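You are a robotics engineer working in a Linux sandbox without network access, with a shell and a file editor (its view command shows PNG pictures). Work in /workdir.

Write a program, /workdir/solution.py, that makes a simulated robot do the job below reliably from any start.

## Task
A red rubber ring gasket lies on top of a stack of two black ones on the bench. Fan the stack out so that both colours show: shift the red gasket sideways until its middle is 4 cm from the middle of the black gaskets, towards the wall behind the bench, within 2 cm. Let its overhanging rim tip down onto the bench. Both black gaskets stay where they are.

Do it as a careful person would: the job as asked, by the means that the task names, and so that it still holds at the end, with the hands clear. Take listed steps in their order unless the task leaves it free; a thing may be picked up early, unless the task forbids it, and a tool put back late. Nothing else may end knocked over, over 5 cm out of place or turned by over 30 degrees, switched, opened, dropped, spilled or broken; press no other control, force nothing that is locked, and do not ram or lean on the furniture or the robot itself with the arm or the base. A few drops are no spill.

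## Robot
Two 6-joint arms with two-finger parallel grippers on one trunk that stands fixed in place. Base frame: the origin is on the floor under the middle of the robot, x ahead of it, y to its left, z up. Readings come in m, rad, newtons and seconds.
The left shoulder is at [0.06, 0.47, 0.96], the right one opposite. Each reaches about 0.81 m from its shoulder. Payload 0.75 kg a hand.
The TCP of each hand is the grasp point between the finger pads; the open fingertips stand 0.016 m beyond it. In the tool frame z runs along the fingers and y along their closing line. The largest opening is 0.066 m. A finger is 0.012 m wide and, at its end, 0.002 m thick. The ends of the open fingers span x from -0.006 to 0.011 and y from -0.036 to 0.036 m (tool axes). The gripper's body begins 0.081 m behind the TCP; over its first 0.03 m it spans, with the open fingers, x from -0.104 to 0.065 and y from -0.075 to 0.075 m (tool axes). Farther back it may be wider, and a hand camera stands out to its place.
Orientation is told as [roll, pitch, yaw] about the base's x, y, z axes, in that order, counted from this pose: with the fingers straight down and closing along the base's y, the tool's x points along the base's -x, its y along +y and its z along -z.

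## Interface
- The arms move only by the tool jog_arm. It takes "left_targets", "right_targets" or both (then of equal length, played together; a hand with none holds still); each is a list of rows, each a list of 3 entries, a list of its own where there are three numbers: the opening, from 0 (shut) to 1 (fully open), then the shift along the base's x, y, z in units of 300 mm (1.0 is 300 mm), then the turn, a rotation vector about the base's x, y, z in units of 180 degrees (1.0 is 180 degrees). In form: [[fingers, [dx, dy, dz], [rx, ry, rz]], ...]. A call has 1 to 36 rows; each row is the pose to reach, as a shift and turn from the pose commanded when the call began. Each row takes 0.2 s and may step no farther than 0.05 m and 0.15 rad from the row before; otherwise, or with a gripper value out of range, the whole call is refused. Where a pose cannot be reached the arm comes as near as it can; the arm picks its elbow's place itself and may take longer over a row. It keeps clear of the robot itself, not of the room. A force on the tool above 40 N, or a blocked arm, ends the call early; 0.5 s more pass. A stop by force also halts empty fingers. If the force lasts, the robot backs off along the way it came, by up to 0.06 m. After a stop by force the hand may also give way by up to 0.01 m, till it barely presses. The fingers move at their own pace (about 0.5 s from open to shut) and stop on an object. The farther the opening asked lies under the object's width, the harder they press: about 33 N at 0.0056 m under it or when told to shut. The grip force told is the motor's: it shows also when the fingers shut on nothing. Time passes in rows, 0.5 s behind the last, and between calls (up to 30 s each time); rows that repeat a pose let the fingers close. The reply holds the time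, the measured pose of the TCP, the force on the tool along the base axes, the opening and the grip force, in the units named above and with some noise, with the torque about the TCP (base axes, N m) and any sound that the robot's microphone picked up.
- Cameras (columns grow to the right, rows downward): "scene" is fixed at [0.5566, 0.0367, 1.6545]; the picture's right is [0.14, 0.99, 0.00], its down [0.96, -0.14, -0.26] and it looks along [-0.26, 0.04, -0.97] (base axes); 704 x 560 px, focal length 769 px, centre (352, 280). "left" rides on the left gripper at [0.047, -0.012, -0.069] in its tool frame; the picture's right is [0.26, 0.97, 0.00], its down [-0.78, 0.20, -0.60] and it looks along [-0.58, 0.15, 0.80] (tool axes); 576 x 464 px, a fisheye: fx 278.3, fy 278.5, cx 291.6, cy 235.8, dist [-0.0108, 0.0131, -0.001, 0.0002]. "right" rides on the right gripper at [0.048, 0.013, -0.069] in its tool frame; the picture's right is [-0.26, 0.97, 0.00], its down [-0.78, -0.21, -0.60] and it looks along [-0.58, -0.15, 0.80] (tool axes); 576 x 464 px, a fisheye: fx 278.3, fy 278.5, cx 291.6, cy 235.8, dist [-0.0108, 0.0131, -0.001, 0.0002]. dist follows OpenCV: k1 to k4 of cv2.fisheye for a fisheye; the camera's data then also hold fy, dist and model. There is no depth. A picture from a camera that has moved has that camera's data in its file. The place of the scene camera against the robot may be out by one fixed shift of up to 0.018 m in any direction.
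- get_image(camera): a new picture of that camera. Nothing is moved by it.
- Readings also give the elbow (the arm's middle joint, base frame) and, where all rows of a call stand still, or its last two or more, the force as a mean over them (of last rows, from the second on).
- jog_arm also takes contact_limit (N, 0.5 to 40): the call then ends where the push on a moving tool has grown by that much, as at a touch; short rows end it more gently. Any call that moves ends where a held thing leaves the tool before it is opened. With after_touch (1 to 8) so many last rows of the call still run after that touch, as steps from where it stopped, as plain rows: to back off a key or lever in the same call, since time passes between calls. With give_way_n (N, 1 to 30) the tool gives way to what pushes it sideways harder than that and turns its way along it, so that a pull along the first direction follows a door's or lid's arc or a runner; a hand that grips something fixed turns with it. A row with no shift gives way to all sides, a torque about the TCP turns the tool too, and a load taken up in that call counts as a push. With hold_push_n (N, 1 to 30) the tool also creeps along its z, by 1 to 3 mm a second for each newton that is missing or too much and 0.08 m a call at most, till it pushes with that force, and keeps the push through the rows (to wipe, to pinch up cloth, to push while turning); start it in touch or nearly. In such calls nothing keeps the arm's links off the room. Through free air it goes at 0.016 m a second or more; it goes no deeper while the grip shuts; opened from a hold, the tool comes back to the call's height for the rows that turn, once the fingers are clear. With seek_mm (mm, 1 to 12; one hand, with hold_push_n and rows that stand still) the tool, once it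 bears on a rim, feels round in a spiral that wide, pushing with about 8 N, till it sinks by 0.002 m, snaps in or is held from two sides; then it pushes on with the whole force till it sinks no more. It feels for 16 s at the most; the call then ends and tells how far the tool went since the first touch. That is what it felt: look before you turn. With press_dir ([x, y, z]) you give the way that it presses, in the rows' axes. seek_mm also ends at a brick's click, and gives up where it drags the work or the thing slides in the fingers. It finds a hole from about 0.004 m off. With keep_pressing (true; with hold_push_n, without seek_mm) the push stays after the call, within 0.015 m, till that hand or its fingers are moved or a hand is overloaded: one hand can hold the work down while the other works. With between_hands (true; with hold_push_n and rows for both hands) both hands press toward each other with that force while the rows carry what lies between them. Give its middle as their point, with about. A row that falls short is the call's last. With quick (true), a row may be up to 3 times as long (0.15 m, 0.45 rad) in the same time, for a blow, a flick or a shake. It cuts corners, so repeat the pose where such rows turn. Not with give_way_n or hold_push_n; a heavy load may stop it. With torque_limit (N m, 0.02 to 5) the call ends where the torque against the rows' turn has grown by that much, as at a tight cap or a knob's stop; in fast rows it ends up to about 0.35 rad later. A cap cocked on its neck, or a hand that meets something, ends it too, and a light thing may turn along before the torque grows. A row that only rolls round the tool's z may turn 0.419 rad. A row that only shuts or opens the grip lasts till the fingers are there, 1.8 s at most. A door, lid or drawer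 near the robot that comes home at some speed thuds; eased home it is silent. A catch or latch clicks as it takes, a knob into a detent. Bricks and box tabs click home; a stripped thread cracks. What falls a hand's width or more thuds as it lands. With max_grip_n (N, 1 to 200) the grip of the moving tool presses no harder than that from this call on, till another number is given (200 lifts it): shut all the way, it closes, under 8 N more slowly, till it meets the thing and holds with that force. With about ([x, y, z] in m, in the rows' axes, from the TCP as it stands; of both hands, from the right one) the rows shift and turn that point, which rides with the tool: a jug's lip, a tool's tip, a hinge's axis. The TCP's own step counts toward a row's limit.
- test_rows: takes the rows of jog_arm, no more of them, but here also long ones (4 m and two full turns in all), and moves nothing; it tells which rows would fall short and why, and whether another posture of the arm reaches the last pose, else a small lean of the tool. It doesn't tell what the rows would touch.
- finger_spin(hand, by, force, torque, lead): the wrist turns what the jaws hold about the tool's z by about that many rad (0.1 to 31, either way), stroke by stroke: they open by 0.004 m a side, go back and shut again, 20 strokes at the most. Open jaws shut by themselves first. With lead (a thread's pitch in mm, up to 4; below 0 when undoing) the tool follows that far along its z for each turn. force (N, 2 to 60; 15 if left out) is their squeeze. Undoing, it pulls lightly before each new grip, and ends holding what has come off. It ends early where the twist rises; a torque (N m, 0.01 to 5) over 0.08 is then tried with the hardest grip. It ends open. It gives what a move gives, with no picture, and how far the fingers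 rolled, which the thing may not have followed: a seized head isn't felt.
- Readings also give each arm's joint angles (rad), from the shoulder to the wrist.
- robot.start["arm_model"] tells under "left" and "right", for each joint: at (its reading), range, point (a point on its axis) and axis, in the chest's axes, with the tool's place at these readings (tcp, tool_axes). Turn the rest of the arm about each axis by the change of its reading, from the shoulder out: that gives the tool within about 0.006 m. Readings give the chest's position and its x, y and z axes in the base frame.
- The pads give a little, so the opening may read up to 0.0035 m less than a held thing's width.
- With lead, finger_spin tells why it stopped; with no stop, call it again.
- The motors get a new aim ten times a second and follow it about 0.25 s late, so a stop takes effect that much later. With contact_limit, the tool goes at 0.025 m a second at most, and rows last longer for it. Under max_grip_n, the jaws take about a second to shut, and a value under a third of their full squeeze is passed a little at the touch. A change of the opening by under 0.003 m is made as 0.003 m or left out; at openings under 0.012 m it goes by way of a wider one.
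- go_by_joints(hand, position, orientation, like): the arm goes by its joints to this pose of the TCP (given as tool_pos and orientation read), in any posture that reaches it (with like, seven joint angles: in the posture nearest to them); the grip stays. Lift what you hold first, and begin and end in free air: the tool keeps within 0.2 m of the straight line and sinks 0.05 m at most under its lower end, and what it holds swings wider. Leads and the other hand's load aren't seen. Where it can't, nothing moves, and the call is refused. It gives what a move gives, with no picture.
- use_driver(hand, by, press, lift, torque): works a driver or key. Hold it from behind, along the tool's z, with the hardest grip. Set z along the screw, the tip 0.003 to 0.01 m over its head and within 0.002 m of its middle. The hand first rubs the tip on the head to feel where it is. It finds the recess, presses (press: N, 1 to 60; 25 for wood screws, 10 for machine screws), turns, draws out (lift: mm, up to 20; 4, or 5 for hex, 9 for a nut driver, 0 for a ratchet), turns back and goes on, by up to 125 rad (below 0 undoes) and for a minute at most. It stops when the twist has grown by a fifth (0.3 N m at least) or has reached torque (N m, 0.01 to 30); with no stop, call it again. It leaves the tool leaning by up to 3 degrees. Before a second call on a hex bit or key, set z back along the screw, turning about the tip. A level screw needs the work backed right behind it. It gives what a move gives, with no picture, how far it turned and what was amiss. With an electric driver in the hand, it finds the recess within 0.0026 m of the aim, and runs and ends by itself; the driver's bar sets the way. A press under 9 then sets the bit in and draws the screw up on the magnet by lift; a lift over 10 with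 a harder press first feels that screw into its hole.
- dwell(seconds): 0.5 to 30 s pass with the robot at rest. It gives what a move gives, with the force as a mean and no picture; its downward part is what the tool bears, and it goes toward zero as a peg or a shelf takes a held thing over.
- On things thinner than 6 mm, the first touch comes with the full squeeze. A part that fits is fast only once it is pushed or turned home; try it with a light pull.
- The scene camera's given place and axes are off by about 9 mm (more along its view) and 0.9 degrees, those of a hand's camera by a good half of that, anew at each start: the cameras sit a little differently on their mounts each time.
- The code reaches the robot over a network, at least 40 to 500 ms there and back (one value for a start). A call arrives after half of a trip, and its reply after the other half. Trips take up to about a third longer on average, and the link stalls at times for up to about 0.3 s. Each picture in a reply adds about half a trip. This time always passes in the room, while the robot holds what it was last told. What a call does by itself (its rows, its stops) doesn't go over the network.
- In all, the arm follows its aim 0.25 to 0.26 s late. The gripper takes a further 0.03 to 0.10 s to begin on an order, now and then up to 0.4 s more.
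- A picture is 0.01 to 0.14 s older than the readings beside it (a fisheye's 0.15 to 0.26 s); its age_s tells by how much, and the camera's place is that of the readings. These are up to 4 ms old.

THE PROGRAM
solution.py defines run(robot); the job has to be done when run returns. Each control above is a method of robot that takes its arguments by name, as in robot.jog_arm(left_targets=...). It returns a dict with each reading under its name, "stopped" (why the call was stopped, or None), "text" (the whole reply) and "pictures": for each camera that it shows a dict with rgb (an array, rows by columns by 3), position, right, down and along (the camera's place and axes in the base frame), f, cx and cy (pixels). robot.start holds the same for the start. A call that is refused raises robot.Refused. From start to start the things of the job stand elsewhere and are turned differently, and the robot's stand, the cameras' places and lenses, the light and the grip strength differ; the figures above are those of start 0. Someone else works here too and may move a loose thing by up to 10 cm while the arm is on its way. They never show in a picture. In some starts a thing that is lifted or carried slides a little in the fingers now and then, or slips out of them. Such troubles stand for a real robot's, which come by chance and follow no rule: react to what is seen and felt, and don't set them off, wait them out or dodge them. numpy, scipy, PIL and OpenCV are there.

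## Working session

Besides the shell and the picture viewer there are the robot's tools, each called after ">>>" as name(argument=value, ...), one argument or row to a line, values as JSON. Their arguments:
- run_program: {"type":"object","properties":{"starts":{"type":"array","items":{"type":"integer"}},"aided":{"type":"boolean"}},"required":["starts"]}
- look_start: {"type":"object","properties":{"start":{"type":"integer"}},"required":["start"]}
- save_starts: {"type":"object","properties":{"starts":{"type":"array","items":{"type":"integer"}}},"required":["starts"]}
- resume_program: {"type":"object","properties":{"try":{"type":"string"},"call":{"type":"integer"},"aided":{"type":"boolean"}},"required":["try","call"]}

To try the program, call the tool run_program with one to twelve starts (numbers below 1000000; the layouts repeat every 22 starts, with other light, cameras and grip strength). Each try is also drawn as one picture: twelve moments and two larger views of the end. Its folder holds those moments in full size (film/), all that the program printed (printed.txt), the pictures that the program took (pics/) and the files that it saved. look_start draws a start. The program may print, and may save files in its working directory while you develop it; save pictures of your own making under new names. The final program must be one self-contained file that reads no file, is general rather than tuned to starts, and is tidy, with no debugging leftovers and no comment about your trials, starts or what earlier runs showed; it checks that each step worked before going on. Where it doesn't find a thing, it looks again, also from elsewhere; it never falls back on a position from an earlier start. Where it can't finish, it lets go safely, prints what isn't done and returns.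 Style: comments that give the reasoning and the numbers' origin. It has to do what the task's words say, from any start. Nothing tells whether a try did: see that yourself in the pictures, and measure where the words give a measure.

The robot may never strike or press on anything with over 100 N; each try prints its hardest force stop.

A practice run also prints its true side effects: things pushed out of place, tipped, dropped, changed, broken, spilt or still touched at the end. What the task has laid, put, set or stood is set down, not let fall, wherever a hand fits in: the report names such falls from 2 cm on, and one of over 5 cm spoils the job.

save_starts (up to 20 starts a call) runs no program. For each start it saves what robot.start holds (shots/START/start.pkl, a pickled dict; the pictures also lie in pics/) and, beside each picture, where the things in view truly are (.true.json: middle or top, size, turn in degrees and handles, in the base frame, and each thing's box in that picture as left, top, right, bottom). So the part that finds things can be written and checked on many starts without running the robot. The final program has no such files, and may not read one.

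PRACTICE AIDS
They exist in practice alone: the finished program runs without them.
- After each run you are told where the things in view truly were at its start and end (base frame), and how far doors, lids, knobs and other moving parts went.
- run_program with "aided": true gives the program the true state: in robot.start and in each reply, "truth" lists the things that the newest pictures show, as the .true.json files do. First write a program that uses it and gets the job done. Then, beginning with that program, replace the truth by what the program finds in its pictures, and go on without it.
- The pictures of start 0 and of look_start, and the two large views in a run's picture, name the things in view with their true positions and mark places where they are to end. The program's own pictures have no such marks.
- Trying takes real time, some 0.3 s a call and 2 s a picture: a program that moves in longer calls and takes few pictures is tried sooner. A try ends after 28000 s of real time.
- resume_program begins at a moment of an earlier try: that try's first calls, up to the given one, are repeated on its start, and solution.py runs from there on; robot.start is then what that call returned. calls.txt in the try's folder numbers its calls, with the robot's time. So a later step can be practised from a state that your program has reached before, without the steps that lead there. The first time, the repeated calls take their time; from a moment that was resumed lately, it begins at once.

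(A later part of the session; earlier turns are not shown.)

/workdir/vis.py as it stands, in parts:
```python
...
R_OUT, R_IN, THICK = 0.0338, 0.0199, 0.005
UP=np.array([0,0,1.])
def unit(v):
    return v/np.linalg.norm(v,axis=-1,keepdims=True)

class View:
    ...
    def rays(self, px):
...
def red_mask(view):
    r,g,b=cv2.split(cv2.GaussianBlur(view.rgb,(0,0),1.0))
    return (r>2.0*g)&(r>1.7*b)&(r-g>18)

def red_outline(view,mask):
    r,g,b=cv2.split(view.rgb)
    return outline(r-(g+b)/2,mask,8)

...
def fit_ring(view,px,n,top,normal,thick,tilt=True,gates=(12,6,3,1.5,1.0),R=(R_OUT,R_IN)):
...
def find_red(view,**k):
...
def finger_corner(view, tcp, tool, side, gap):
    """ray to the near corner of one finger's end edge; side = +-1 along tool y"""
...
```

View /workdir/m4.png

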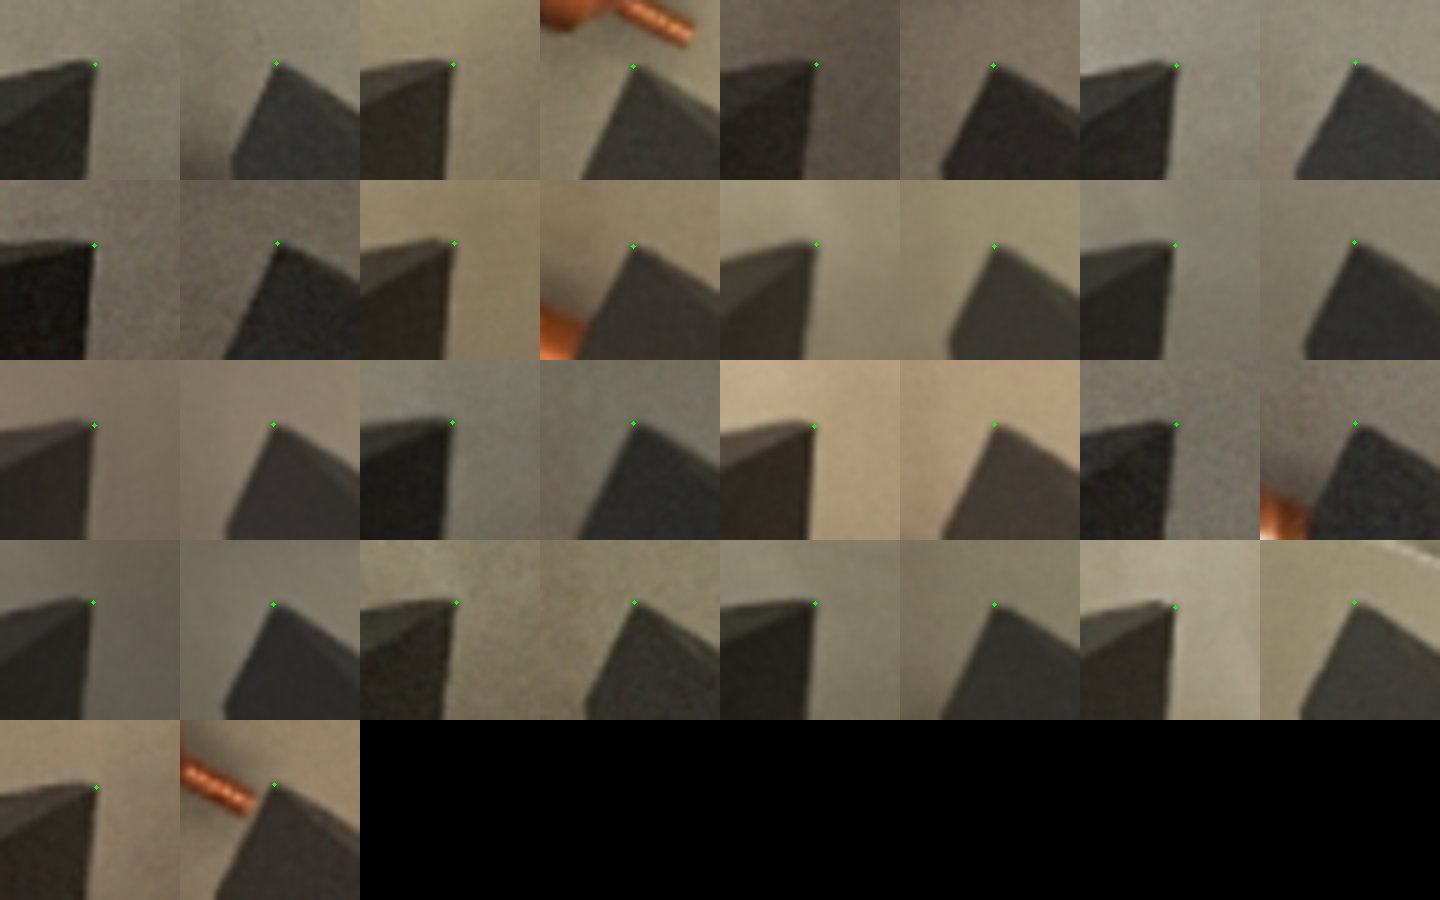

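```bash
cd /workdir; cp vis.py head2.py; cat >> head2.py <<'EOF'
import pickle
np.set_printoptions(precision=2,suppress=True,linewidth=200)
R0=np.diag([-1.,1,-1])
def lean(az,tilt): return Rot.from_euler('yz',[-tilt,az]).as_matrix()@R0
def align(a,b):
    c=np.cross(a,b); return Rot.from_rotvec(unit(c+1e-12)*np.arctan2(np.linalg.norm(c),a@b)).as_matrix()
class H:
    def __init__(s,robot):
        s.robot=robot; s.r=robot.start; s.g=1.0; s.level=np.eye(3); s.tips=[]; s.log=[]
    def pose(s): return np.array(s.r['left_tool_pos']),Rot.from_euler('xyz',s.r['left_orientation']).as_matrix()@R0
    def jog(s,d=(0,0,0),w=(0,0,0),g=None,step=0.02,hold=0,n=None,tag='',**k):
        if g is not None: s.g=g
        d=np.array(d,float);w=np.array(w,float)
        n=n or max(1,int(np.ceil(max(np.linalg.norm(d)/step,np.linalg.norm(w)/0.08))))
        rows=[[s.g,list(d*(i+1)/n/0.3),list(w*(i+1)/n/np.pi)] for i in range(n)]
        rows+=[rows[-1]]*hold
        r=s.r=s.robot.jog_arm(left_targets=rows,**k)
        print(' jog',tag,r['time'],d*1000,'pos',np.array(r['left_tool_pos'])*1000,'F',r['left_force'],r['left_gripper_width'],r['left_grasp_force'],r['stopped'],[k for k in r if 'reach' in k])
        s.log.append((tag,r))
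    def goto(s,p,R):
        p0,R1=s.pose(); s.jog(p-p0,Rot.from_matrix(R@R1.T).as_rotvec(),hold=1)
    def view(s):
        r=s.robot.get_image(camera='left'); s.log.append(('img',r))
        s.truth=[(t['centre'],t['tilt'],t['yaw']) for t in r.get('truth',[]) if t['name']=='flange gasket']
        return View(r['pictures']['left'])
    def calib(s,v):
        p,R=s.pose();w=s.r['left_gripper_width']
        cs=[finger_corner(v,p,R,k,w) for k in (-1,1)]
        if any(c is None for c in cs): print('no tips');return
        a,b=[v.rays(c[0]) for c in cs]
        x=np.linalg.lstsq(np.array([b,-a]).T,w*R[:,1],rcond=None)[0]
        s.tips.append((x[0]*b+x[1]*a)/2@v.axes); s.tip=np.median(s.tips,0); s.tool=v.axes.T@R
        print('tip',s.tips[-1]*1000)
    def look(s,guess=None):
        v=s.view(); v.axes=s.level@v.axes
        tip=v.origin+v.axes@s.tip
        if guess is None: f=find_red(v); f3=f
        else:
            px,n=red_outline(v,red_mask(v))
            f3=fit_ring(v,px,n,guess,UP,THICK,tilt=False,gates=(20,10,5,2.5,1.2)); f=fit_ring(v,px,n,f3['top'],UP,THICK,gates=(5,2.5,1.2))
        print('LOOK tip-top 3dof',(tip-f3['top'])*1000,'5dof',(tip-f['top'])*1000,'h5 %.2f'%((tip-f['top'])@f['normal']*1000),'n',np.degrees(f['normal'][:2]),'top',f3['top']*1000,f['ok'].sum(),len(f['ok']),'%.2f'%f['rms'],s.truth)
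        return v,tip,f3,f
def setup(robot,tilt=25):
    A=H(robot)
    c=find_red(View(robot.start['pictures']['scene']),tilt=False,gates=(4,2,1))['top']
    A.calib(View(robot.start['pictures']['left']))
    robot.jog_arm(right_targets=[[1,[0,-0.1*i,0],[0,0,0]] for i in range(1,5)])
    az=np.arctan2(c[1]+0.02-0.47,c[0]+0.02-0.06); R=lean(az,np.radians(tilt))
    A.rad=np.array([np.cos(az),np.sin(az),0]); A.u=np.cross(UP,A.rad)
    A.goto(c+0.085*UP-0.09*A.rad,R)
    A.calib(A.view())
    v,tip,_,f=A.look()
    A.level=align(f['normal'],UP)
    w=Rot.from_matrix(R@(A.level@A.pose()[1]).T).as_rotvec(); print('turn',np.degrees(w))
    A.jog(A.level@(f['top']-tip)+0.045*UP+0.0*A.rad,w,hold=1)
    v,tip,_,f=A.look()
    A.level=align(f['normal'],UP)@A.level
    v,tip,_,f=A.look()
    print('tool',np.degrees(Rot.from_matrix(v.axes@A.tool@R.T).as_rotvec()))
    return A,tip,f['top']
EOF
cp head2.py solution.py; cat >> solution.py <<'EOF'
def run(robot):
    A,tip,top=setup(robot)
    # touch the bench beside the stack
    for h in (0.015,0.0,-0.008):
        A.jog(top+0.052*A.u+h*UP-tip,g=0.2,hold=1); v,tip,f,_=A.look(top); top=f['top']
    for i in range(9):
        A.jog([0,0,-0.002],n=2,tag='touch'); v,tip,f,_=A.look(top); top=f['top']
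    A.jog([0,0,0.05]); v,tip,f,_=A.look(top); top=f['top']
    # touch the top of the red ring
    for h in (0.015,0.008,0.004):
        A.jog(top+0.027*A.u+h*UP-tip,g=0.0,hold=1); v,tip,f,_=A.look(top); top=f['top']
    for i in range(7):
        A.jog([0,0,-0.002],n=2,tag='touch'); v,tip,f,_=A.look(top); top=f['top']
    A.jog([0,0,0.04]); v,tip,f,_=A.look(top); top=f['top']
    for h in (0.015,0.008,0.003,0,-0.002,-0.003):
        A.jog(top+0.027*A.u+h*UP-tip,g=0.45,n=3,hold=1); v,tip,f,_=A.look(top); top=f['top']
    A.jog([0,0,0.004],g=0.0,hold=5,max_grip_n=15); v,tip,f,_=A.look(top); top=f['top']
    for i in range(4):
        A.jog([0,0,0.004],n=2); v,tip,f,_=A.look(top); top=f['top']
    for i in range(4):
        A.jog([0.01,0,0],n=3); v,tip,f,_=A.look(top+[0.01,0,0]); top=f['top']
    for i in range(3):
        A.jog([0,0,-0.004],n=2); v,tip,f,_=A.look(top); top=f['top']
    A.jog(g=0.42,hold=3); A.look(top)
    A.jog([0,0,0.06]); A.look()
    A.jog(-0.09*A.rad+0.02*UP,g=1); A.look()
    robot.get_image(camera='scene')
    pickle.dump(A.log,open('log.pkl','wb'))
EOF
```

```text
(no output)
```

>>> run_program(
  starts=[0],
  aided=true,
)

```text
start 0: the program ran to its end; ended at 86 s after 98 calls; force stops 0; side effects: none; picture: runs/006_start0/film.png
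truly, at the start (base frame, m): flange gasket middle [0.51, 0.1, 0.913], turned 90.0 degrees; refrigeration bench top [0.448, 0.04, 0.9], turned -90.0 degrees; used pump impeller middle [0.377, -0.16, 0.907], turned 165.0 degrees; filter drier middle [0.452, 0.339, 0.911], turned -100.0 degrees; flange gasket middle [0.51, 0.1, 0.908], turned 90.0 degrees; flange gasket middle [0.51, 0.1, 0.902], turned 90.0 degrees; refrigerant valve middle [0.71, 0.269, 1.1], turned to -0.0 degrees (shut 0.0, open 90.0); ultrasonic bath timer dial middle [0.643, -0.265, 0.948], turned to -0.0 degrees (shut 0.0, open 120.0)
truly, at the end (base frame, m): flange gasket middle [0.549, 0.099, 0.91], turned 87.0 degrees; refrigeration bench top [0.448, 0.04, 0.9], turned -90.0 degrees; flange gasket middle [0.51, 0.1, 0.908], turned 90.0 degrees; flange gasket middle [0.51, 0.1, 0.902], turned 90.0 degrees; used pump impeller middle [0.377, -0.16, 0.907], turned 165.0 degrees; filter drier middle [0.452, 0.339, 0.911], turned -100.0 degrees; copper drawer middle [0.492, 0.42, 0.723], slid to 0.0 (shut 0.0, open 0.368); ultrasonic bath timer dial middle [0.643, -0.265, 0.948], turned to -0.0 degrees (shut 0.0, open 120.0); ultrasonic bath start button middle [0.654, -0.33, 0.95], slid to -0.0 (shut 0.0, open 0.003); bearings drawer middle [0.493, -0.34, 0.723], slid to 0.0 (shut 0.0, open 0.368)
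truly, parts that move: refrigerant valve turns from 0 (shut) to 90 (open) degrees: -0 at the start, -0 to -0 on the way, -0 at the end; ultrasonic bath timer dial turns from 0 (shut) to 120 (open) degrees: -0 at the start, -0 to -0 on the way, -0 at the end; ultrasonic bath start button slides from 0 (shut) to 3 (open) mm: -0 at the start, -0 to -0 on the way, -0 at the end; bearings drawer slides from 0 (shut) to 368 (open) mm: 0 at the start, 0 to 0 on the way, 0 at the end; copper drawer slides from 0 (shut) to 368 (open) mm: 0 at the start, 0 to 0 on the way, 0 at the end; vacuum valve turns from 0 (shut) to 90 (open) degrees: -0 at the start, -0 to -0 on the way, -0 at the end
 pos [557.  118.3 950.6] F [-21.9, 14.8, -5.7] 0.0141 12.2 None []
LOOK tip-top 3dof [16.24 20.55 -1.87] 5dof [16.06 20.75 -1.65] h5 -1.73 n [-0.57  0.23] top [550.49  93.17 927.7 ] 558 624 0.56 [([0.539, 0.099, 0.93], 0, 87.0), ([0.51, 0.1, 0.907], 0, 90.0), ([0.51, 0.1, 0.902], 0, 90.0)]
 jog  73.6 [10.  0.  0.] pos [567.8 118.8 949.9] F [-23.8, 14.8, -6.3] 0.0141 12.5 None []
LOOK tip-top 3dof [16.27 20.53 -1.8 ] 5dof [16.08 20.76 -1.6 ] h5 -1.74 n [-0.77  0.2 ] top [561.17  93.19 926.84] 557 623 0.52 [([0.549, 0.099, 0.929], 0, 87.0), ([0.51, 0.1, 0.907], 0, 90.0), ([0.51, 0.1, 0.902], 0, 90.0)]
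 jog  75.1 [ 0.  0. -4.] pos [568.6 117.9 949.4] F [-0.5, 0.6, 5.2] 0.0141 11.8 None []
LOOK tip-top 3dof [16.4  20.43 -1.85] 5dof [16.11 20.75 -1.57] h5 -1.74 n [-1.07  0.36] top [562.03  92.82 926.55] 559 623 0.54 [([0.551, 0.098, 0.928], 0, 87.0), ([0.51, 0.1, 0.907], 0, 90.0), ([0.51, 0.1, 0.902], 0, 90.0)]
 jog  77.2 [ 0.  0. -4.] pos [569.6 118.3 943.2] F [7.6, -4.7, 5.3] 0.0141 16.2 None []
LOOK tip-top 3dof [16.43 20.37 -1.92] 5dof [16.13 20.71 -1.61] h5 -1.76 n [-1.11  0.46] top [562.85  93.21 920.63] 557 624 0.54 [([0.551, 0.098, 0.922], 1, 87.0), ([0.51, 0.1, 0.907], 0, 90.0), ([0.51, 0.1, 0.902], 0, 90.0)]
 jog  78.8 [ 0.  0. -4.] pos [568.8 118.6 938.9] F [8.6, -5.7, 5.4] 0.0141 16.1 None []
LOOK tip-top 3dof [16.33 20.41 -1.94] 5dof [16.11 20.69 -1.67] h5 -1.77 n [-0.85  0.37] top [562.27  93.38 916.05] 554 620 0.52 [([0.55, 0.099, 0.918], 1, 87.0), ([0.51, 0.1, 0.907], 0, 90.0), ([0.51, 0.1, 0.902], 0, 90.0)]
 jog  81.0 [0. 0. 0.] pos [568.4 118.9 938.2] F [-0.9, 0.4, 1.8] 0.0277 0.0 None []
LOOK tip-top 3dof [17.53 17.79 -2.06] 5dof [16.83 20.5   5.01] h5 8.81 n [13.01  0.32] top [560.82  96.04 915.58] 570 647 0.40 [([0.549, 0.099, 0.91], 13, 87.0), ([0.51, 0.1, 0.908], 0, 90.0), ([0.51, 0.1, 0.902], 0, 90.0)]
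 jog  82.8 [ 0.  0. 60.] pos [567.8 118.7 995.5] F [-21.4, 14.5, -8.0] 0.0277 0.0 None []
LOOK tip-top 3dof [15.95 20.99 60.72] 5dof [15.95 20.99 60.72] h5 62.82 n [12.98  0.18] top [561.69  93.16 911.01] 489 496 0.37 [([0.549, 0.099, 0.91], 13, 87.0), ([0.51, 0.1, 0.908], 0, 90.0), ([0.51, 0.1, 0.902], 0, 90.0)]
 jog  85.0 [-71.42  54.77  20.  ] pos [ 500.   169.7 1008. ] F [18.1, -12.5, 4.0] 0.0657 0.1 None []
LOOK tip-top 3dof [-55.07  68.99  74.71] 5dof [-55.07  68.99  74.71] h5 60.90 n [12.59  0.1 ] top [563.81  96.93 907.6 ] 300 305 0.45 [([0.549, 0.099, 0.91], 13, 87.0), ([0.51, 0.1, 0.908], 0, 90.0), ([0.51, 0.1, 0.902], 0, 90.0)]
```

```bash
cd /workdir; d=$(ls -d runs/*|tail -1); echo $d; cut -c1-270 $d/printed.txt
```

```text
runs/006_start0
tip [ -0.41 -19.1  105.46]
 jog  5.0 [ 142.05  -52.67 -132.64] pos [433.  148.  991.9] F [1.8, -2.1, 7.0] 0.0661 0.0 None []
tip [ -0.38 -19.05 105.27]
LOOK tip-top 3dof [-77.09  48.41  57.28] 5dof [-77.09  48.41  57.28] h5 57.04 n [1.98 3.01] top [518.13  92.38 908.35] 319 319 0.38 [([0.51, 0.1, 0.913], 0, 90.0), ([0.51, 0.1, 0.908], 0, 90.0), ([0.51, 0.1, 0.902], 0, 90.0)]
turn [-2.76  1.89  0.45]
 jog  7.8 [ 79.07 -45.4  -12.04] pos [509.7 104.  970.6] F [-18.2, 13.0, -5.2] 0.0661 0.1 None []
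LOOK tip-top 3dof [-1.03  4.38 35.39] 5dof [-1.03  4.38 35.39] h5 35.38 n [ 0.37 -0.03] top [520.45  94.9  910.26] 560 560 0.33 [([0.51, 0.1, 0.913], 0, 90.0), ([0.51, 0.1, 0.908], 0, 90.0), ([0.51, 0.1, 0.902], 0, 90.0)]
LOOK tip-top 3dof [-1.08  4.32 35.55] 5dof [-1.08  4.32 35.55] h5 35.55 n [-0.01  0.05] top [521.05  94.91 910.71] 559 559 0.34 [([0.51, 0.1, 0.913], 0, 90.0), ([0.51, 0.1, 0.908], 0, 90.0), ([0.51, 0.1, 0.902], 0, 90.0)]
tool [ 0.16 -0.08 -0.01]
 jog  10.2 [ 32.73  36.94 -20.55] pos [543.3 139.4 953.8] F [-8.1, 4.4, 2.0] 0.0137 0.0 None []
LOOK tip-top 3dof [29.34 40.9  18.51] 5dof [29.28 41.14 18.77] h5 18.65 n [-0.45  0.15] top [523.8   93.67 910.69] 573 652 0.36 [([0.51, 0.1, 0.913], 0, 90.0), ([0.51, 0.1, 0.908], 0, 90.0), ([0.51, 0.1, 0.902], 0, 90.0)]
 jog  11.8 [  2.31   0.36 -18.51] pos [545.8 138.9 939. ] F [4.4, -3.7, 7.5] 0.0137 0.2 None []
LOOK tip-top 3dof [32.01 40.6   3.68] 5dof [31.94 40.85  3.92] h5 3.78 n [-0.44  0.14] top [523.65  93.64 909.93] 605 672 0.43 [([0.51, 0.1, 0.913], 0, 90.0), ([0.51, 0.1, 0.908], 0, 90.0), ([0.51, 0.1, 0.902], 0, 90.0)]
 jog  13.3 [ -0.36   0.66 -11.68] pos [545.8 139.6 926.2] F [5.4, -3.2, 5.9] 0.0137 0.0 None []
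LOOK tip-top 3dof [31.99 40.97 -8.93] 5dof [31.89 41.33 -8.66] h5 -8.81 n [-0.49  0.17] top [523.68  93.87 910.85] 549 662 0.54 [([0.51, 0.1, 0.913], 0, 90.0), ([0.51, 0.1, 0.908], 0, 90.0), ([0.51, 0.1, 0.902], 0, 90.0)]
 jog touch 14.9 [ 0.  0. -2.] pos [546.  139.6 924.6] F [1.2, -0.9, 6.0] 0.0137 0.1 None []
LOOK tip-top 3dof [ 32.16  40.99 -10.62] 5dof [ 32.1   41.28 -10.43] h5 -10.67 n [-0.52  0.07] top [523.9   93.74 910.69] 536 669 0.46 [([0.51, 0.1, 0.913], 0, 90.0), ([0.51, 0.1, 0.908], 0, 90.0), ([0.51, 0.1, 0.902], 0, 90.0)]
 jog touch 16.5 [ 0.  0. -2.] pos [546.8 140.4 922.9] F [4.2, -2.8, 6.9] 0.0137 0.0 None []
LOOK tip-top 3dof [ 32.77  41.36 -12.52] 5dof [ 32.74  41.63 -12.35] h5 -12.61 n [-0.5   0.03] top [523.85  93.75 910.61] 528 630 0.46 [([0.51, 0.1, 0.913], 0, 90.0), ([0.51, 0.1, 0.908], 0, 90.0), ([0.51, 0.1, 0.902], 0, 90.0)]
 jog touch 18.1 [ 0.  0. -2.] pos [546.9 140.6 921.4] F [1.7, -1.6, 5.4] 0.0137 0.1 None []
LOOK tip-top 3dof [ 32.98  42.02 -14.1 ] 5dof [ 32.95  42.24 -13.98] h5 -14.29 n [-0.52 -0.02] top [523.87  93.66 910.68] 484 675 0.40 [([0.51, 0.1, 0.913], 0, 90.0), ([0.51, 0.1, 0.908], 0, 90.0), ([0.51, 0.1, 0.902], 0, 90.0)]
 jog touch 19.7 [ 0.  0. -2.] pos [547.1 140.6 921. ] F [1.3, -1.7, 10.0] 0.0137 0.1 None []
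LOOK tip-top 3dof [ 33.11  42.06 -14.3 ] 5dof [ 33.07  42.35 -14.13] h5 -14.33 n [-0.45  0.08] top [524.14  93.6  910.61] 529 646 0.49 [([0.51, 0.1, 0.913], 0, 90.0), ([0.51, 0.1, 0.908], 0, 90.0), ([0.51, 0.1, 0.902], 0, 90.0)]
 jog touch 21.4 [ 0.  0. -2.] pos [547.6 140.6 920.5] F [8.4, -5.3, 14.6] 0.0137 0.1 None []
LOOK tip-top 3dof [ 33.14  42.12 -14.34] 5dof [ 33.1   42.39 -14.18] h5 -14.41 n [-0.47  0.05] top [524.25  93.72 910.51] 530 650 0.49 [([0.51, 0.1, 0.913], 0, 90.0), ([0.51, 0.1, 0.908], 0, 90.0), ([0.51, 0.1, 0.902], 0, 90.0)]
 jog touch 22.9 [ 0.  0. -2.] pos [547.6 140.6 920.5] F [5.6, -3.3, 14.9] 0.0133 0.0 None []
LOOK tip-top 3dof [ 33.18  42.11 -14.34] 5dof [ 33.13  42.35 -14.2 ] h5 -14.44 n [-0.46  0.04] top [524.44  93.58 910.48] 526 653 0.44 [([0.51, 0.1, 0.913], 0, 90.0), ([0.51, 0.1, 0.908], 0, 90.0), ([0.51, 0.1, 0.902], 0, 90.0)]
 jog touch 24.5 [ 0.  0. -2.] pos [547.8 140.6 920.5] F [4.9, -4.3, 17.6] 0.0133 0.0 None []
LOOK tip-top 3dof [ 33.34  41.99 -14.37] 5dof [ 33.29  42.27 -14.21] h5 -14.45 n [-0.5   0.06] top [524.43  93.69 910.45] 528 646 0.45 [([0.51, 0.1, 0.913], 0, 90.0), ([0.51, 0.1, 0.908], 0, 90.0), ([0.51, 0.1, 0.902], 0, 90.0)]
 jog touch 26.1 [ 0.  0. -2.] pos [547.7 140.7 920.5] F [4.6, -3.3, 18.8] 0.0133 0.1 None []
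LOOK tip-top 3dof [ 33.37  41.95 -14.45] 5dof [ 33.28  42.28 -14.25] h5 -14.48 n [-0.53  0.09] top [524.33  93.76 910.69] 527 663 0.47 [([0.51, 0.1, 0.913], 0, 90.0), ([0.51, 0.1, 0.908], 0, 90.0), ([0.51, 0.1, 0.902], 0, 90.0)]
 jog touch 27.7 [ 0.  0. -2.] pos [547.8 140.7 920.4] F [3.6, -1.6, 18.5] 0.0133 0.2 None []
LOOK tip-top 3dof [ 33.35  42.01 -14.41] 5dof [ 33.26  42.37 -14.19] h5 -14.43 n [-0.56  0.12] top [524.67  93.54 910.74] 517 653 0.51 [([0.51, 0.1, 0.913], 0, 90.0), ([0.51, 0.1, 0.908], 0, 90.0), ([0.51, 0.1, 0.902], 0, 90.0)]
 jog  29.4 [ 0.  0. 50.] pos [545.  141.7 939.2] F [-11.1, 6.4, -6.8] 0.0137 0.2 None []
LOOK tip-top 3dof [30.6  43.8   3.77] 5dof [30.57 44.02  3.97] h5 3.75 n [-0.5   0.06] top [523.63  93.51 910.92] 590 674 0.39 [([0.51, 0.1, 0.913], 0, 90.0), ([0.51, 0.1, 0.908], 0, 90.0), ([0.51, 0.1, 0.902], 0, 90.0)]
 jog  31.2 [-14.17 -22.38  11.23] pos [532.7 120.6 951.1] F [-9.0, 7.6, -7.9] 0.0 25.8 None []
LOOK tip-top 3dof [19.79 21.92 15.85] 5dof [19.75 22.03 16.  ] h5 15.90 n [-0.31  0.03] top [522.13  94.08 910.69] 628 628 0.40 [([0.51, 0.1, 0.913], 0, 90.0), ([0.51, 0.1, 0.908], 0, 90.0), ([0.51, 0.1, 0.902], 0, 90.0)]
 jog  32.6 [-3.36 -0.5  -7.85] pos [530.7 119.2 945.2] F [17.1, -11.0, 3.5] 0.0 26.2 None []
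LOOK tip-top 3dof [18.   20.5   9.78] 5dof [17.97 20.58  9.88] h5 9.78 n [-0.3  -0.01] top [522.05  94.1  910.55] 621 645 0.47 [([0.51, 0.1, 0.913], 0, 90.0), ([0.51, 0.1, 0.908], 0, 90.0), ([0.51, 0.1, 0.902], 0, 90.0)]
 jog  34.2 [-1.57  0.93 -5.78] pos [528.4 120.8 936. ] F [18.8, -12.3, 2.2] 0.0 25.6 None []
LOOK tip-top 3dof [15.41 21.99  0.7 ] 5dof [15.34 22.09  0.82] h5 0.77 n [-0.27  0.07] top [522.19  94.41 910.44] 567 665 0.38 [([0.51, 0.1, 0.913], 0, 90.0), ([0.51, 0.1, 0.908], 0, 90.0), ([0.51, 0.1, 0.902], 0, 90.0)]
 jog touch 35.7 [ 0.  0. -2.] pos [528.  119.8 935.8] F [17.6, -12.0, 2.0] 0.0 25.6 None []
LOOK tip-top 3dof [15.23 21.    0.56] 5dof [15.15 21.1   0.71] h5 0.70 n [-0.23  0.15] top [522.11  94.27 910.35] 573 653 0.44 [([0.51, 0.1, 0.913], 0, 90.0), ([0.51, 0.1, 0.908], 0, 90.0), ([0.51, 0.1, 0.902], 0, 90.0)]
 jog touch 37.2 [ 0.  0. -2.] pos [528.  119.6 935.5] F [18.5, -11.9, 4.6] 0.0 26.0 None []
LOOK tip-top 3dof [15.1  20.91  0.37] 5dof [15.   21.02  0.53] h5 0.56 n [-0.2   0.21] top [522.22  94.24 910.29] 567 669 0.44 [([0.51, 0.1, 0.913], 0, 90.0), ([0.51, 0.1, 0.907], 0, 90.0), ([0.51, 0.1, 0.902], 0, 90.0)]
 jog touch 38.8 [ 0.  0. -2.] pos [528.2 119.5 935.5] F [17.8, -12.7, 5.4] 0.0 25.7 None []
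LOOK tip-top 3dof [15.22 20.84  0.33] 5dof [15.12 20.93  0.48] h5 0.52 n [-0.15  0.21] top [522.48  94.18 910.3 ] 572 648 0.41 [([0.51, 0.1, 0.913], 0, 90.0), ([0.51, 0.1, 0.907], 0, 90.0), ([0.51, 0.1, 0.902], 0, 90.0)]
 jog touch 40.3 [ 0.  0. -2.] pos [528.4 119.4 935.4] F [17.2, -12.2, 6.1] 0.0 26.6 None []
LOOK tip-top 3dof [15.24 20.8   0.3 ] 5dof [15.16 20.88  0.42] h5 0.43 n [-0.16  0.15] top [522.72  94.05 910.64] 571 658 0.40 [([0.51, 0.1, 0.913], 0, 90.0), ([0.51, 0.1, 0.907], 0, 90.0), ([0.51, 0.1, 0.902], 0, 90.0)]
 jog touch 41.9 [ 0.  0. -2.] pos [528.7 119.2 935.3] F [16.8, -10.5, 7.6] 0.0 26.0 None []
LOOK tip-top 3dof [15.28 20.78  0.23] 5dof [15.19 20.88  0.37] h5 0.40 n [-0.16  0.2 ] top [522.75  93.75 910.46] 561 670 0.41 [([0.511, 0.1, 0.913], 0, 90.0), ([0.511, 0.1, 0.907], 0, 90.0), ([0.51, 0.1, 0.902], 0, 90.0)]
 jog touch 43.5 [ 0.  0. -2.] pos [528.9 119.1 935.2] F [16.9, -10.2, 9.1] 0.0 25.5 None []
LOOK tip-top 3dof [15.34 20.75  0.14] 5dof [15.22 20.87  0.32] h5 0.39 n [-0.14  0.28] top [523.29  93.71 910.33] 571 651 0.46 [([0.511, 0.099, 0.912], 0, 90.0), ([0.511, 0.099, 0.907], 0, 90.0), ([0.51, 0.1, 0.902], 0, 90.0)]
 jog touch 45.0 [ 0.  0. -2.] pos [529.  119.  935.3] F [14.6, -9.7, 8.6] 0.0 25.5 None []
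LOOK tip-top 3dof [15.35 20.73  0.2 ] 5dof [15.24 20.85  0.36] h5 0.40 n [-0.16  0.22] top [523.41  93.32 910.35] 554 656 0.40 [([0.511, 0.099, 0.912], 0, 90.0), ([0.511, 0.099, 0.907], 0, 90.0), ([0.511, 0.1, 0.902], 0, 90.0)]
 jog  46.5 [ 0.  0. 40.] pos [525.4 120.8 951.8] F [-1.4, 1.7, -9.0] 0.0 25.4 None []
LOOK tip-top 3dof [11.91 22.75 16.23] 5dof [11.87 22.83 16.34] h5 16.28 n [-0.26 -0.01] top [522.83  93.69 911.89] 578 632 0.41 [([0.511, 0.1, 0.913], 0, 90.0), ([0.51, 0.1, 0.908], 0, 90.0), ([0.51, 0.1, 0.902], 0, 90.0)]
 jog  48.4 [ 4.52 -1.32 -1.23] pos [530.2 117.1 966.1] F [-13.6, 8.7, -6.2] 0.03 0.1 None []
LOOK tip-top 3dof [17.21 19.22 30.64] 5dof [17.19 19.3  30.77] h5 30.68 n [-0.27 -0.  ] top [522.54  93.63 910.59] 589 601 0.42 [([0.511, 0.1, 0.913], 0, 90.0), ([0.51, 0.1, 0.908], 0, 90.0), ([0.51, 0.1, 0.902], 0, 90.0)]
 jog  50.4 [ -0.78   2.2  -22.64] pos [531.1 119.8 949.3] F [10.1, -7.6, 5.0] 0.03 0.1 None []
LOOK tip-top 3dof [17.88 21.8  13.99] 5dof [17.85 21.88 14.09] h5 14.02 n [-0.24  0.03] top [522.72  93.28 910.43] 590 649 0.37 [([0.511, 0.1, 0.913], 0, 90.0), ([0.51, 0.1, 0.908], 0, 90.0), ([0.51, 0.1, 0.902], 0, 90.0)]
 jog  52.4 [ -1.45  -0.38 -10.99] pos [530.6 120.6 940.9] F [8.3, -4.7, 4.7] 0.03 0.1 None []
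LOOK tip-top 3dof [17.46 22.26  5.73] 5dof [17.42 22.35  5.83] h5 5.76 n [-0.29  0.04] top [522.91  93.8  910.49] 563 645 0.36 [([0.511, 0.1, 0.913], 0, 90.0), ([0.51, 0.1, 0.908], 0, 90.0), ([0.51, 0.1, 0.902], 0, 90.0)]
 jog  54.3 [-1.03 -0.83 -5.73] pos [529.7 121.2 935.5] F [8.5, -5.7, 5.6] 0.03 0.0 None []
LOOK tip-top 3dof [16.6  22.64  0.2 ] 5dof [16.53 22.76  0.31] h5 0.26 n [-0.31  0.09] top [522.88  93.89 910.37] 533 590 0.39 [([0.511, 0.1, 0.913], 0, 90.0), ([0.51, 0.1, 0.908], 0, 90.0), ([0.51, 0.1, 0.902], 0, 90.0)]
 jog  56.2 [-0.17 -1.22 -2.2 ] pos [529.3 119.5 935.2] F [6.1, -2.9, 5.5] 0.03 0.0 None []
LOOK tip-top 3dof [16.25 20.9  -0.18] 5dof [16.18 21.01 -0.08] h5 -0.12 n [-0.29  0.12] top [522.81  93.79 910.56] 542 618 0.44 [([0.511, 0.1, 0.913], 0, 90.0), ([0.51, 0.1, 0.908], 0, 90.0), ([0.51, 0.1, 0.902], 0, 90.0)]
 jog  58.2 [ 0.18  0.52 -2.82] pos [529.6 119.2 934.6] F [5.3, -2.8, 5.7] 0.03 0.0 None []
LOOK tip-top 3dof [16.65 20.49 -0.72] 5dof [16.58 20.59 -0.62] h5 -0.65 n [-0.26  0.12] top [522.69  93.69 910.55] 547 605 0.40 [([0.511, 0.1, 0.913], 0, 90.0), ([0.51, 0.1, 0.908], 0, 90.0), ([0.51, 0.1, 0.902], 0, 90.0)]
 jog  60.6 [0. 0. 4.] pos [528.3 119.5 933.7] F [-9.7, 8.2, 1.3] 0.0141 13.1 None []
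LOOK tip-top 3dof [16.13 20.61 -1.81] 5dof [16.03 20.75 -1.68] h5 -1.77 n [-0.47  0.1 ] top [522.07  94.34 910.51] 546 614 0.44 [([0.51, 0.1, 0.913], 0, 87.0), ([0.51, 0.1, 0.908], 0, 90.0), ([0.51, 0.1, 0.902], 0, 90.0)]
 jog  62.1 [0. 0. 4.] pos [527.2 120.  933.5] F [-13.5, 10.2, -3.5] 0.0141 12.3 None []
LOOK tip-top 3dof [16.06 20.69 -1.76] 5dof [16.05 20.71 -1.75] h5 -1.78 n [-0.11 -0.01] top [520.72  95.12 910.5 ] 553 641 0.47 [([0.508, 0.101, 0.913], 0, 87.0), ([0.51, 0.1, 0.908], 0, 90.0), ([0.51, 0.1, 0.902], 0, 90.0)]
 jog  63.7 [0. 0. 4.] pos [526.8 120.1 935.2] F [-12.4, 8.7, -2.8] 0.0141 11.7 None []
LOOK tip-top 3dof [15.98 20.77 -1.63] 5dof [16.06 20.71 -1.73] h5 -1.78 n [ 0.1  -0.21] top [520.01  94.92 912.26] 551 622 0.45 [([0.508, 0.101, 0.914], 0, 87.0), ([0.51, 0.1, 0.907], 0, 90.0), ([0.51, 0.1, 0.902], 0, 90.0)]
 jog  65.2 [0. 0. 4.] pos [527.4 119.4 939.1] F [-12.5, 9.1, -5.8] 0.0141 12.6 None []
LOOK tip-top 3dof [16.01 20.74 -1.64] 5dof [16.07 20.7  -1.72] h5 -1.77 n [ 0.04 -0.18] top [520.94  94.24 916.14] 552 632 0.47 [([0.509, 0.1, 0.918], 0, 87.0), ([0.51, 0.1, 0.907], 0, 90.0), ([0.51, 0.1, 0.902], 0, 90.0)]
 jog  66.8 [0. 0. 4.] pos [526.7 119.9 940.4] F [-10.9, 7.0, -6.2] 0.0141 12.6 None []
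LOOK tip-top 3dof [15.95 20.81 -1.56] 5dof [16.08 20.68 -1.76] h5 -1.78 n [ 0.35 -0.33] top [520.33  94.73 917.09] 553 635 0.45 [([0.508, 0.101, 0.919], 1, 87.0), ([0.51, 0.1, 0.907], 0, 90.0), ([0.51, 0.1, 0.902], 0, 90.0)]
 jog  68.4 [10.  0.  0.] pos [536.6 119.1 951.6] F [-19.9, 12.3, -3.7] 0.0141 13.3 None []
LOOK tip-top 3dof [16.28 20.52 -1.95] 5dof [16.11 20.74 -1.71] h5 -1.84 n [-0.69  0.19] top [529.96  93.98 928.86] 553 621 0.53 [([0.518, 0.1, 0.931], 0, 87.0), ([0.51, 0.1, 0.907], 0, 90.0), ([0.51, 0.1, 0.902], 0, 90.0)]
 jog  70.2 [10.  0.  0.] pos [546.8 119.  950.9] F [-20.2, 13.3, -4.1] 0.0141 12.6 None []
LOOK tip-top 3dof [16.25 20.55 -1.9 ] 5dof [16.07 20.75 -1.67] h5 -1.77 n [-0.59  0.19] top [540.42  93.82 928.51] 556 624 0.55 [([0.529, 0.1, 0.93], 0, 87.0), ([0.51, 0.1, 0.907], 0, 90.0), ([0.51, 0.1, 0.902], 0, 90.0)]
 jog  71.9 [10.  0.  0.] pos [557.  118.3 950.6] F [-21.9, 14.8, -5.7] 0.0141 12.2 None []
LOOK tip-top 3dof [16.24 20.55 -1.87] 5dof [16.06 20.75 -1.65] h5 -1.73 n [-0.57  0.23] top [550.49  93.17 927.7 ] 558 624 0.56 [([0.539, 0.099, 0.93], 0, 87.0), ([0.51, 0.1, 0.907], 0, 90.0), ([0.51, 0.1, 0.902], 0, 90.0)]
 jog  73.6 [10.  0.  0.] pos [567.8 118.8 949.9] F [-23.8, 14.8, -6.3] 0.0141 12.5 None []
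LOOK tip-top 3dof [16.27 20.53 -1.8 ] 5dof [16.08 20.76 -1.6 ] h5 -1.74 n [-0.77  0.2 ] top [561.17  93.19 926.84] 557 623 0.52 [([0.549, 0.099, 0.929], 0, 87.0), ([0.51, 0.1, 0.907], 0, 90.0), ([0.51, 0.1, 0.902], 0, 90.0)]
 jog  75.1 [ 0.  0. -4.] pos [568.6 117.9 949.4] F [-0.5, 0.6, 5.2] 0.0141 11.8 None []
LOOK tip-top 3dof [16.4  20.43 -1.85] 5dof [16.11 20.75 -1.57] h5 -1.74 n [-1.07  0.36] top [562.03  92.82 926.55] 559 623 0.54 [([0.551, 0.098, 0.928], 0, 87.0), ([0.51, 0.1, 0.907], 0, 90.0), ([0.51, 0.1, 0.902], 0, 90.0)]
 jog  77.2 [ 0.  0. -4.] pos [569.6 118.3 943.2] F [7.6, -4.7, 5.3] 0.0141 16.2 None []
LOOK tip-top 3dof [16.43 20.37 -1.92] 5dof [16.13 20.71 -1.61] h5 -1.76 n [-1.11  0.46] top [562.85  93.21 920.63] 557 624 0.54 [([0.551, 0.098, 0.922], 1, 87.0), ([0.51, 0.1, 0.907], 0, 90.0), ([0.51, 0.1, 0.902], 0, 90.0)]
 jog  78.8 [ 0.  0. -4.] pos [568.8 118.6 938.9] F [8.6, -5.7, 5.4] 0.0141 16.1 None []
LOOK tip-top 3dof [16.33 20.41 -1.94] 5dof [16.11 20.69 -1.67] h5 -1.77 n [-0.85  0.37] top [562.27  93.38 916.05] 554 620 0.52 [([0.55, 0.099, 0.918], 1, 87.0), ([0.51, 0.1, 0.907], 0, 90.0), ([0.51, 0.1, 0.902], 0, 90.0)]
 jog  81.0 [0. 0. 0.] pos [568.4 118.9 938.2] F [-0.9, 0.4, 1.8] 0.0277 0.0 None []
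LOOK tip-top 3dof [17.53 17.79 -2.06] 5dof [16.83 20.5   5.01] h5 8.81 n [13.01  0.32] top [560.82  96.04 915.58] 570 647 0.40 [([0.549, 0.099, 0.91], 13, 87.0), ([0.51, 0.1, 0.908], 0, 90.0), ([0.51, 0.1, 0.902], 0, 90.0)]
 jog  82.8 [ 0.  0. 60.] pos [567.8 118.7 995.5] F [-21.4, 14.5, -8.0] 0.0277 0.0 None []
LOOK tip-top 3dof [15.95 20.99 60.72] 5dof [15.95 20.99 60.72] h5 62.82 n [12.98  0.18] top [561.69  93.16 911.01] 489 496 0.37 [([0.549, 0.099, 0.91], 13, 87.0), ([0.51, 0.1, 0.908], 0, 90.0), ([0.51, 0.1, 0.902], 0, 90.0)]
 jog  85.0 [-71.42  54.77  20.  ] pos [ 500.   169.7 1008. ] F [18.1, -12.5, 4.0] 0.0657 0.1 None []
LOOK tip-top 3dof [-55.07  68.99  74.71] 5dof [-55.07  68.99  74.71] h5 60.90 n [12.59  0.1 ] top [563.81  96.93 907.6 ] 300 305 0.45 [([0.549, 0.099, 0.91], 13, 87.0), ([0.51, 0.1, 0.908], 0, 90.0), ([0.51, 0.1, 0.902], 0, 90.0)]
```

View /workdir/runs/006_start0/film.png

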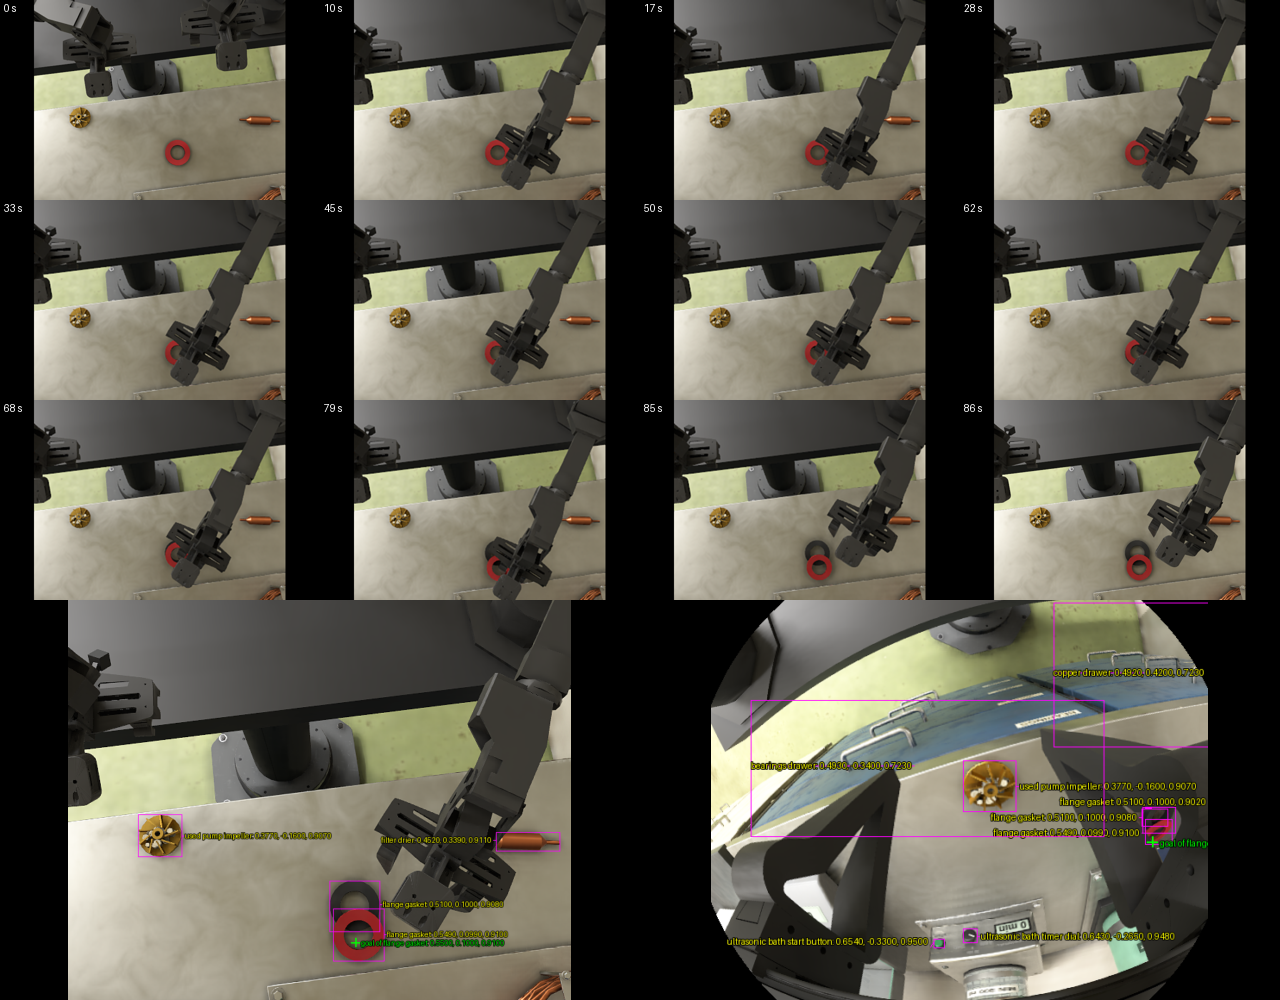

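```bash
cd /workdir; python3 -c "
import pickle,numpy as np,cv2
L=pickle.load(open('runs/006_start0/log.pkl','rb'))
P=[r['pictures']['left']['rgb'][:,:,::-1] for t,r in L if t=='img']
print(len(P))
ims=[P[i] for i in (0,-20,-15,-12,-8,-4,-3,-2,-1)]
cv2.imwrite('m3.png',np.vstack([np.hstack(ims[i*3:i*3+3]) for i in range(3)]))
"
```

```text
49
```

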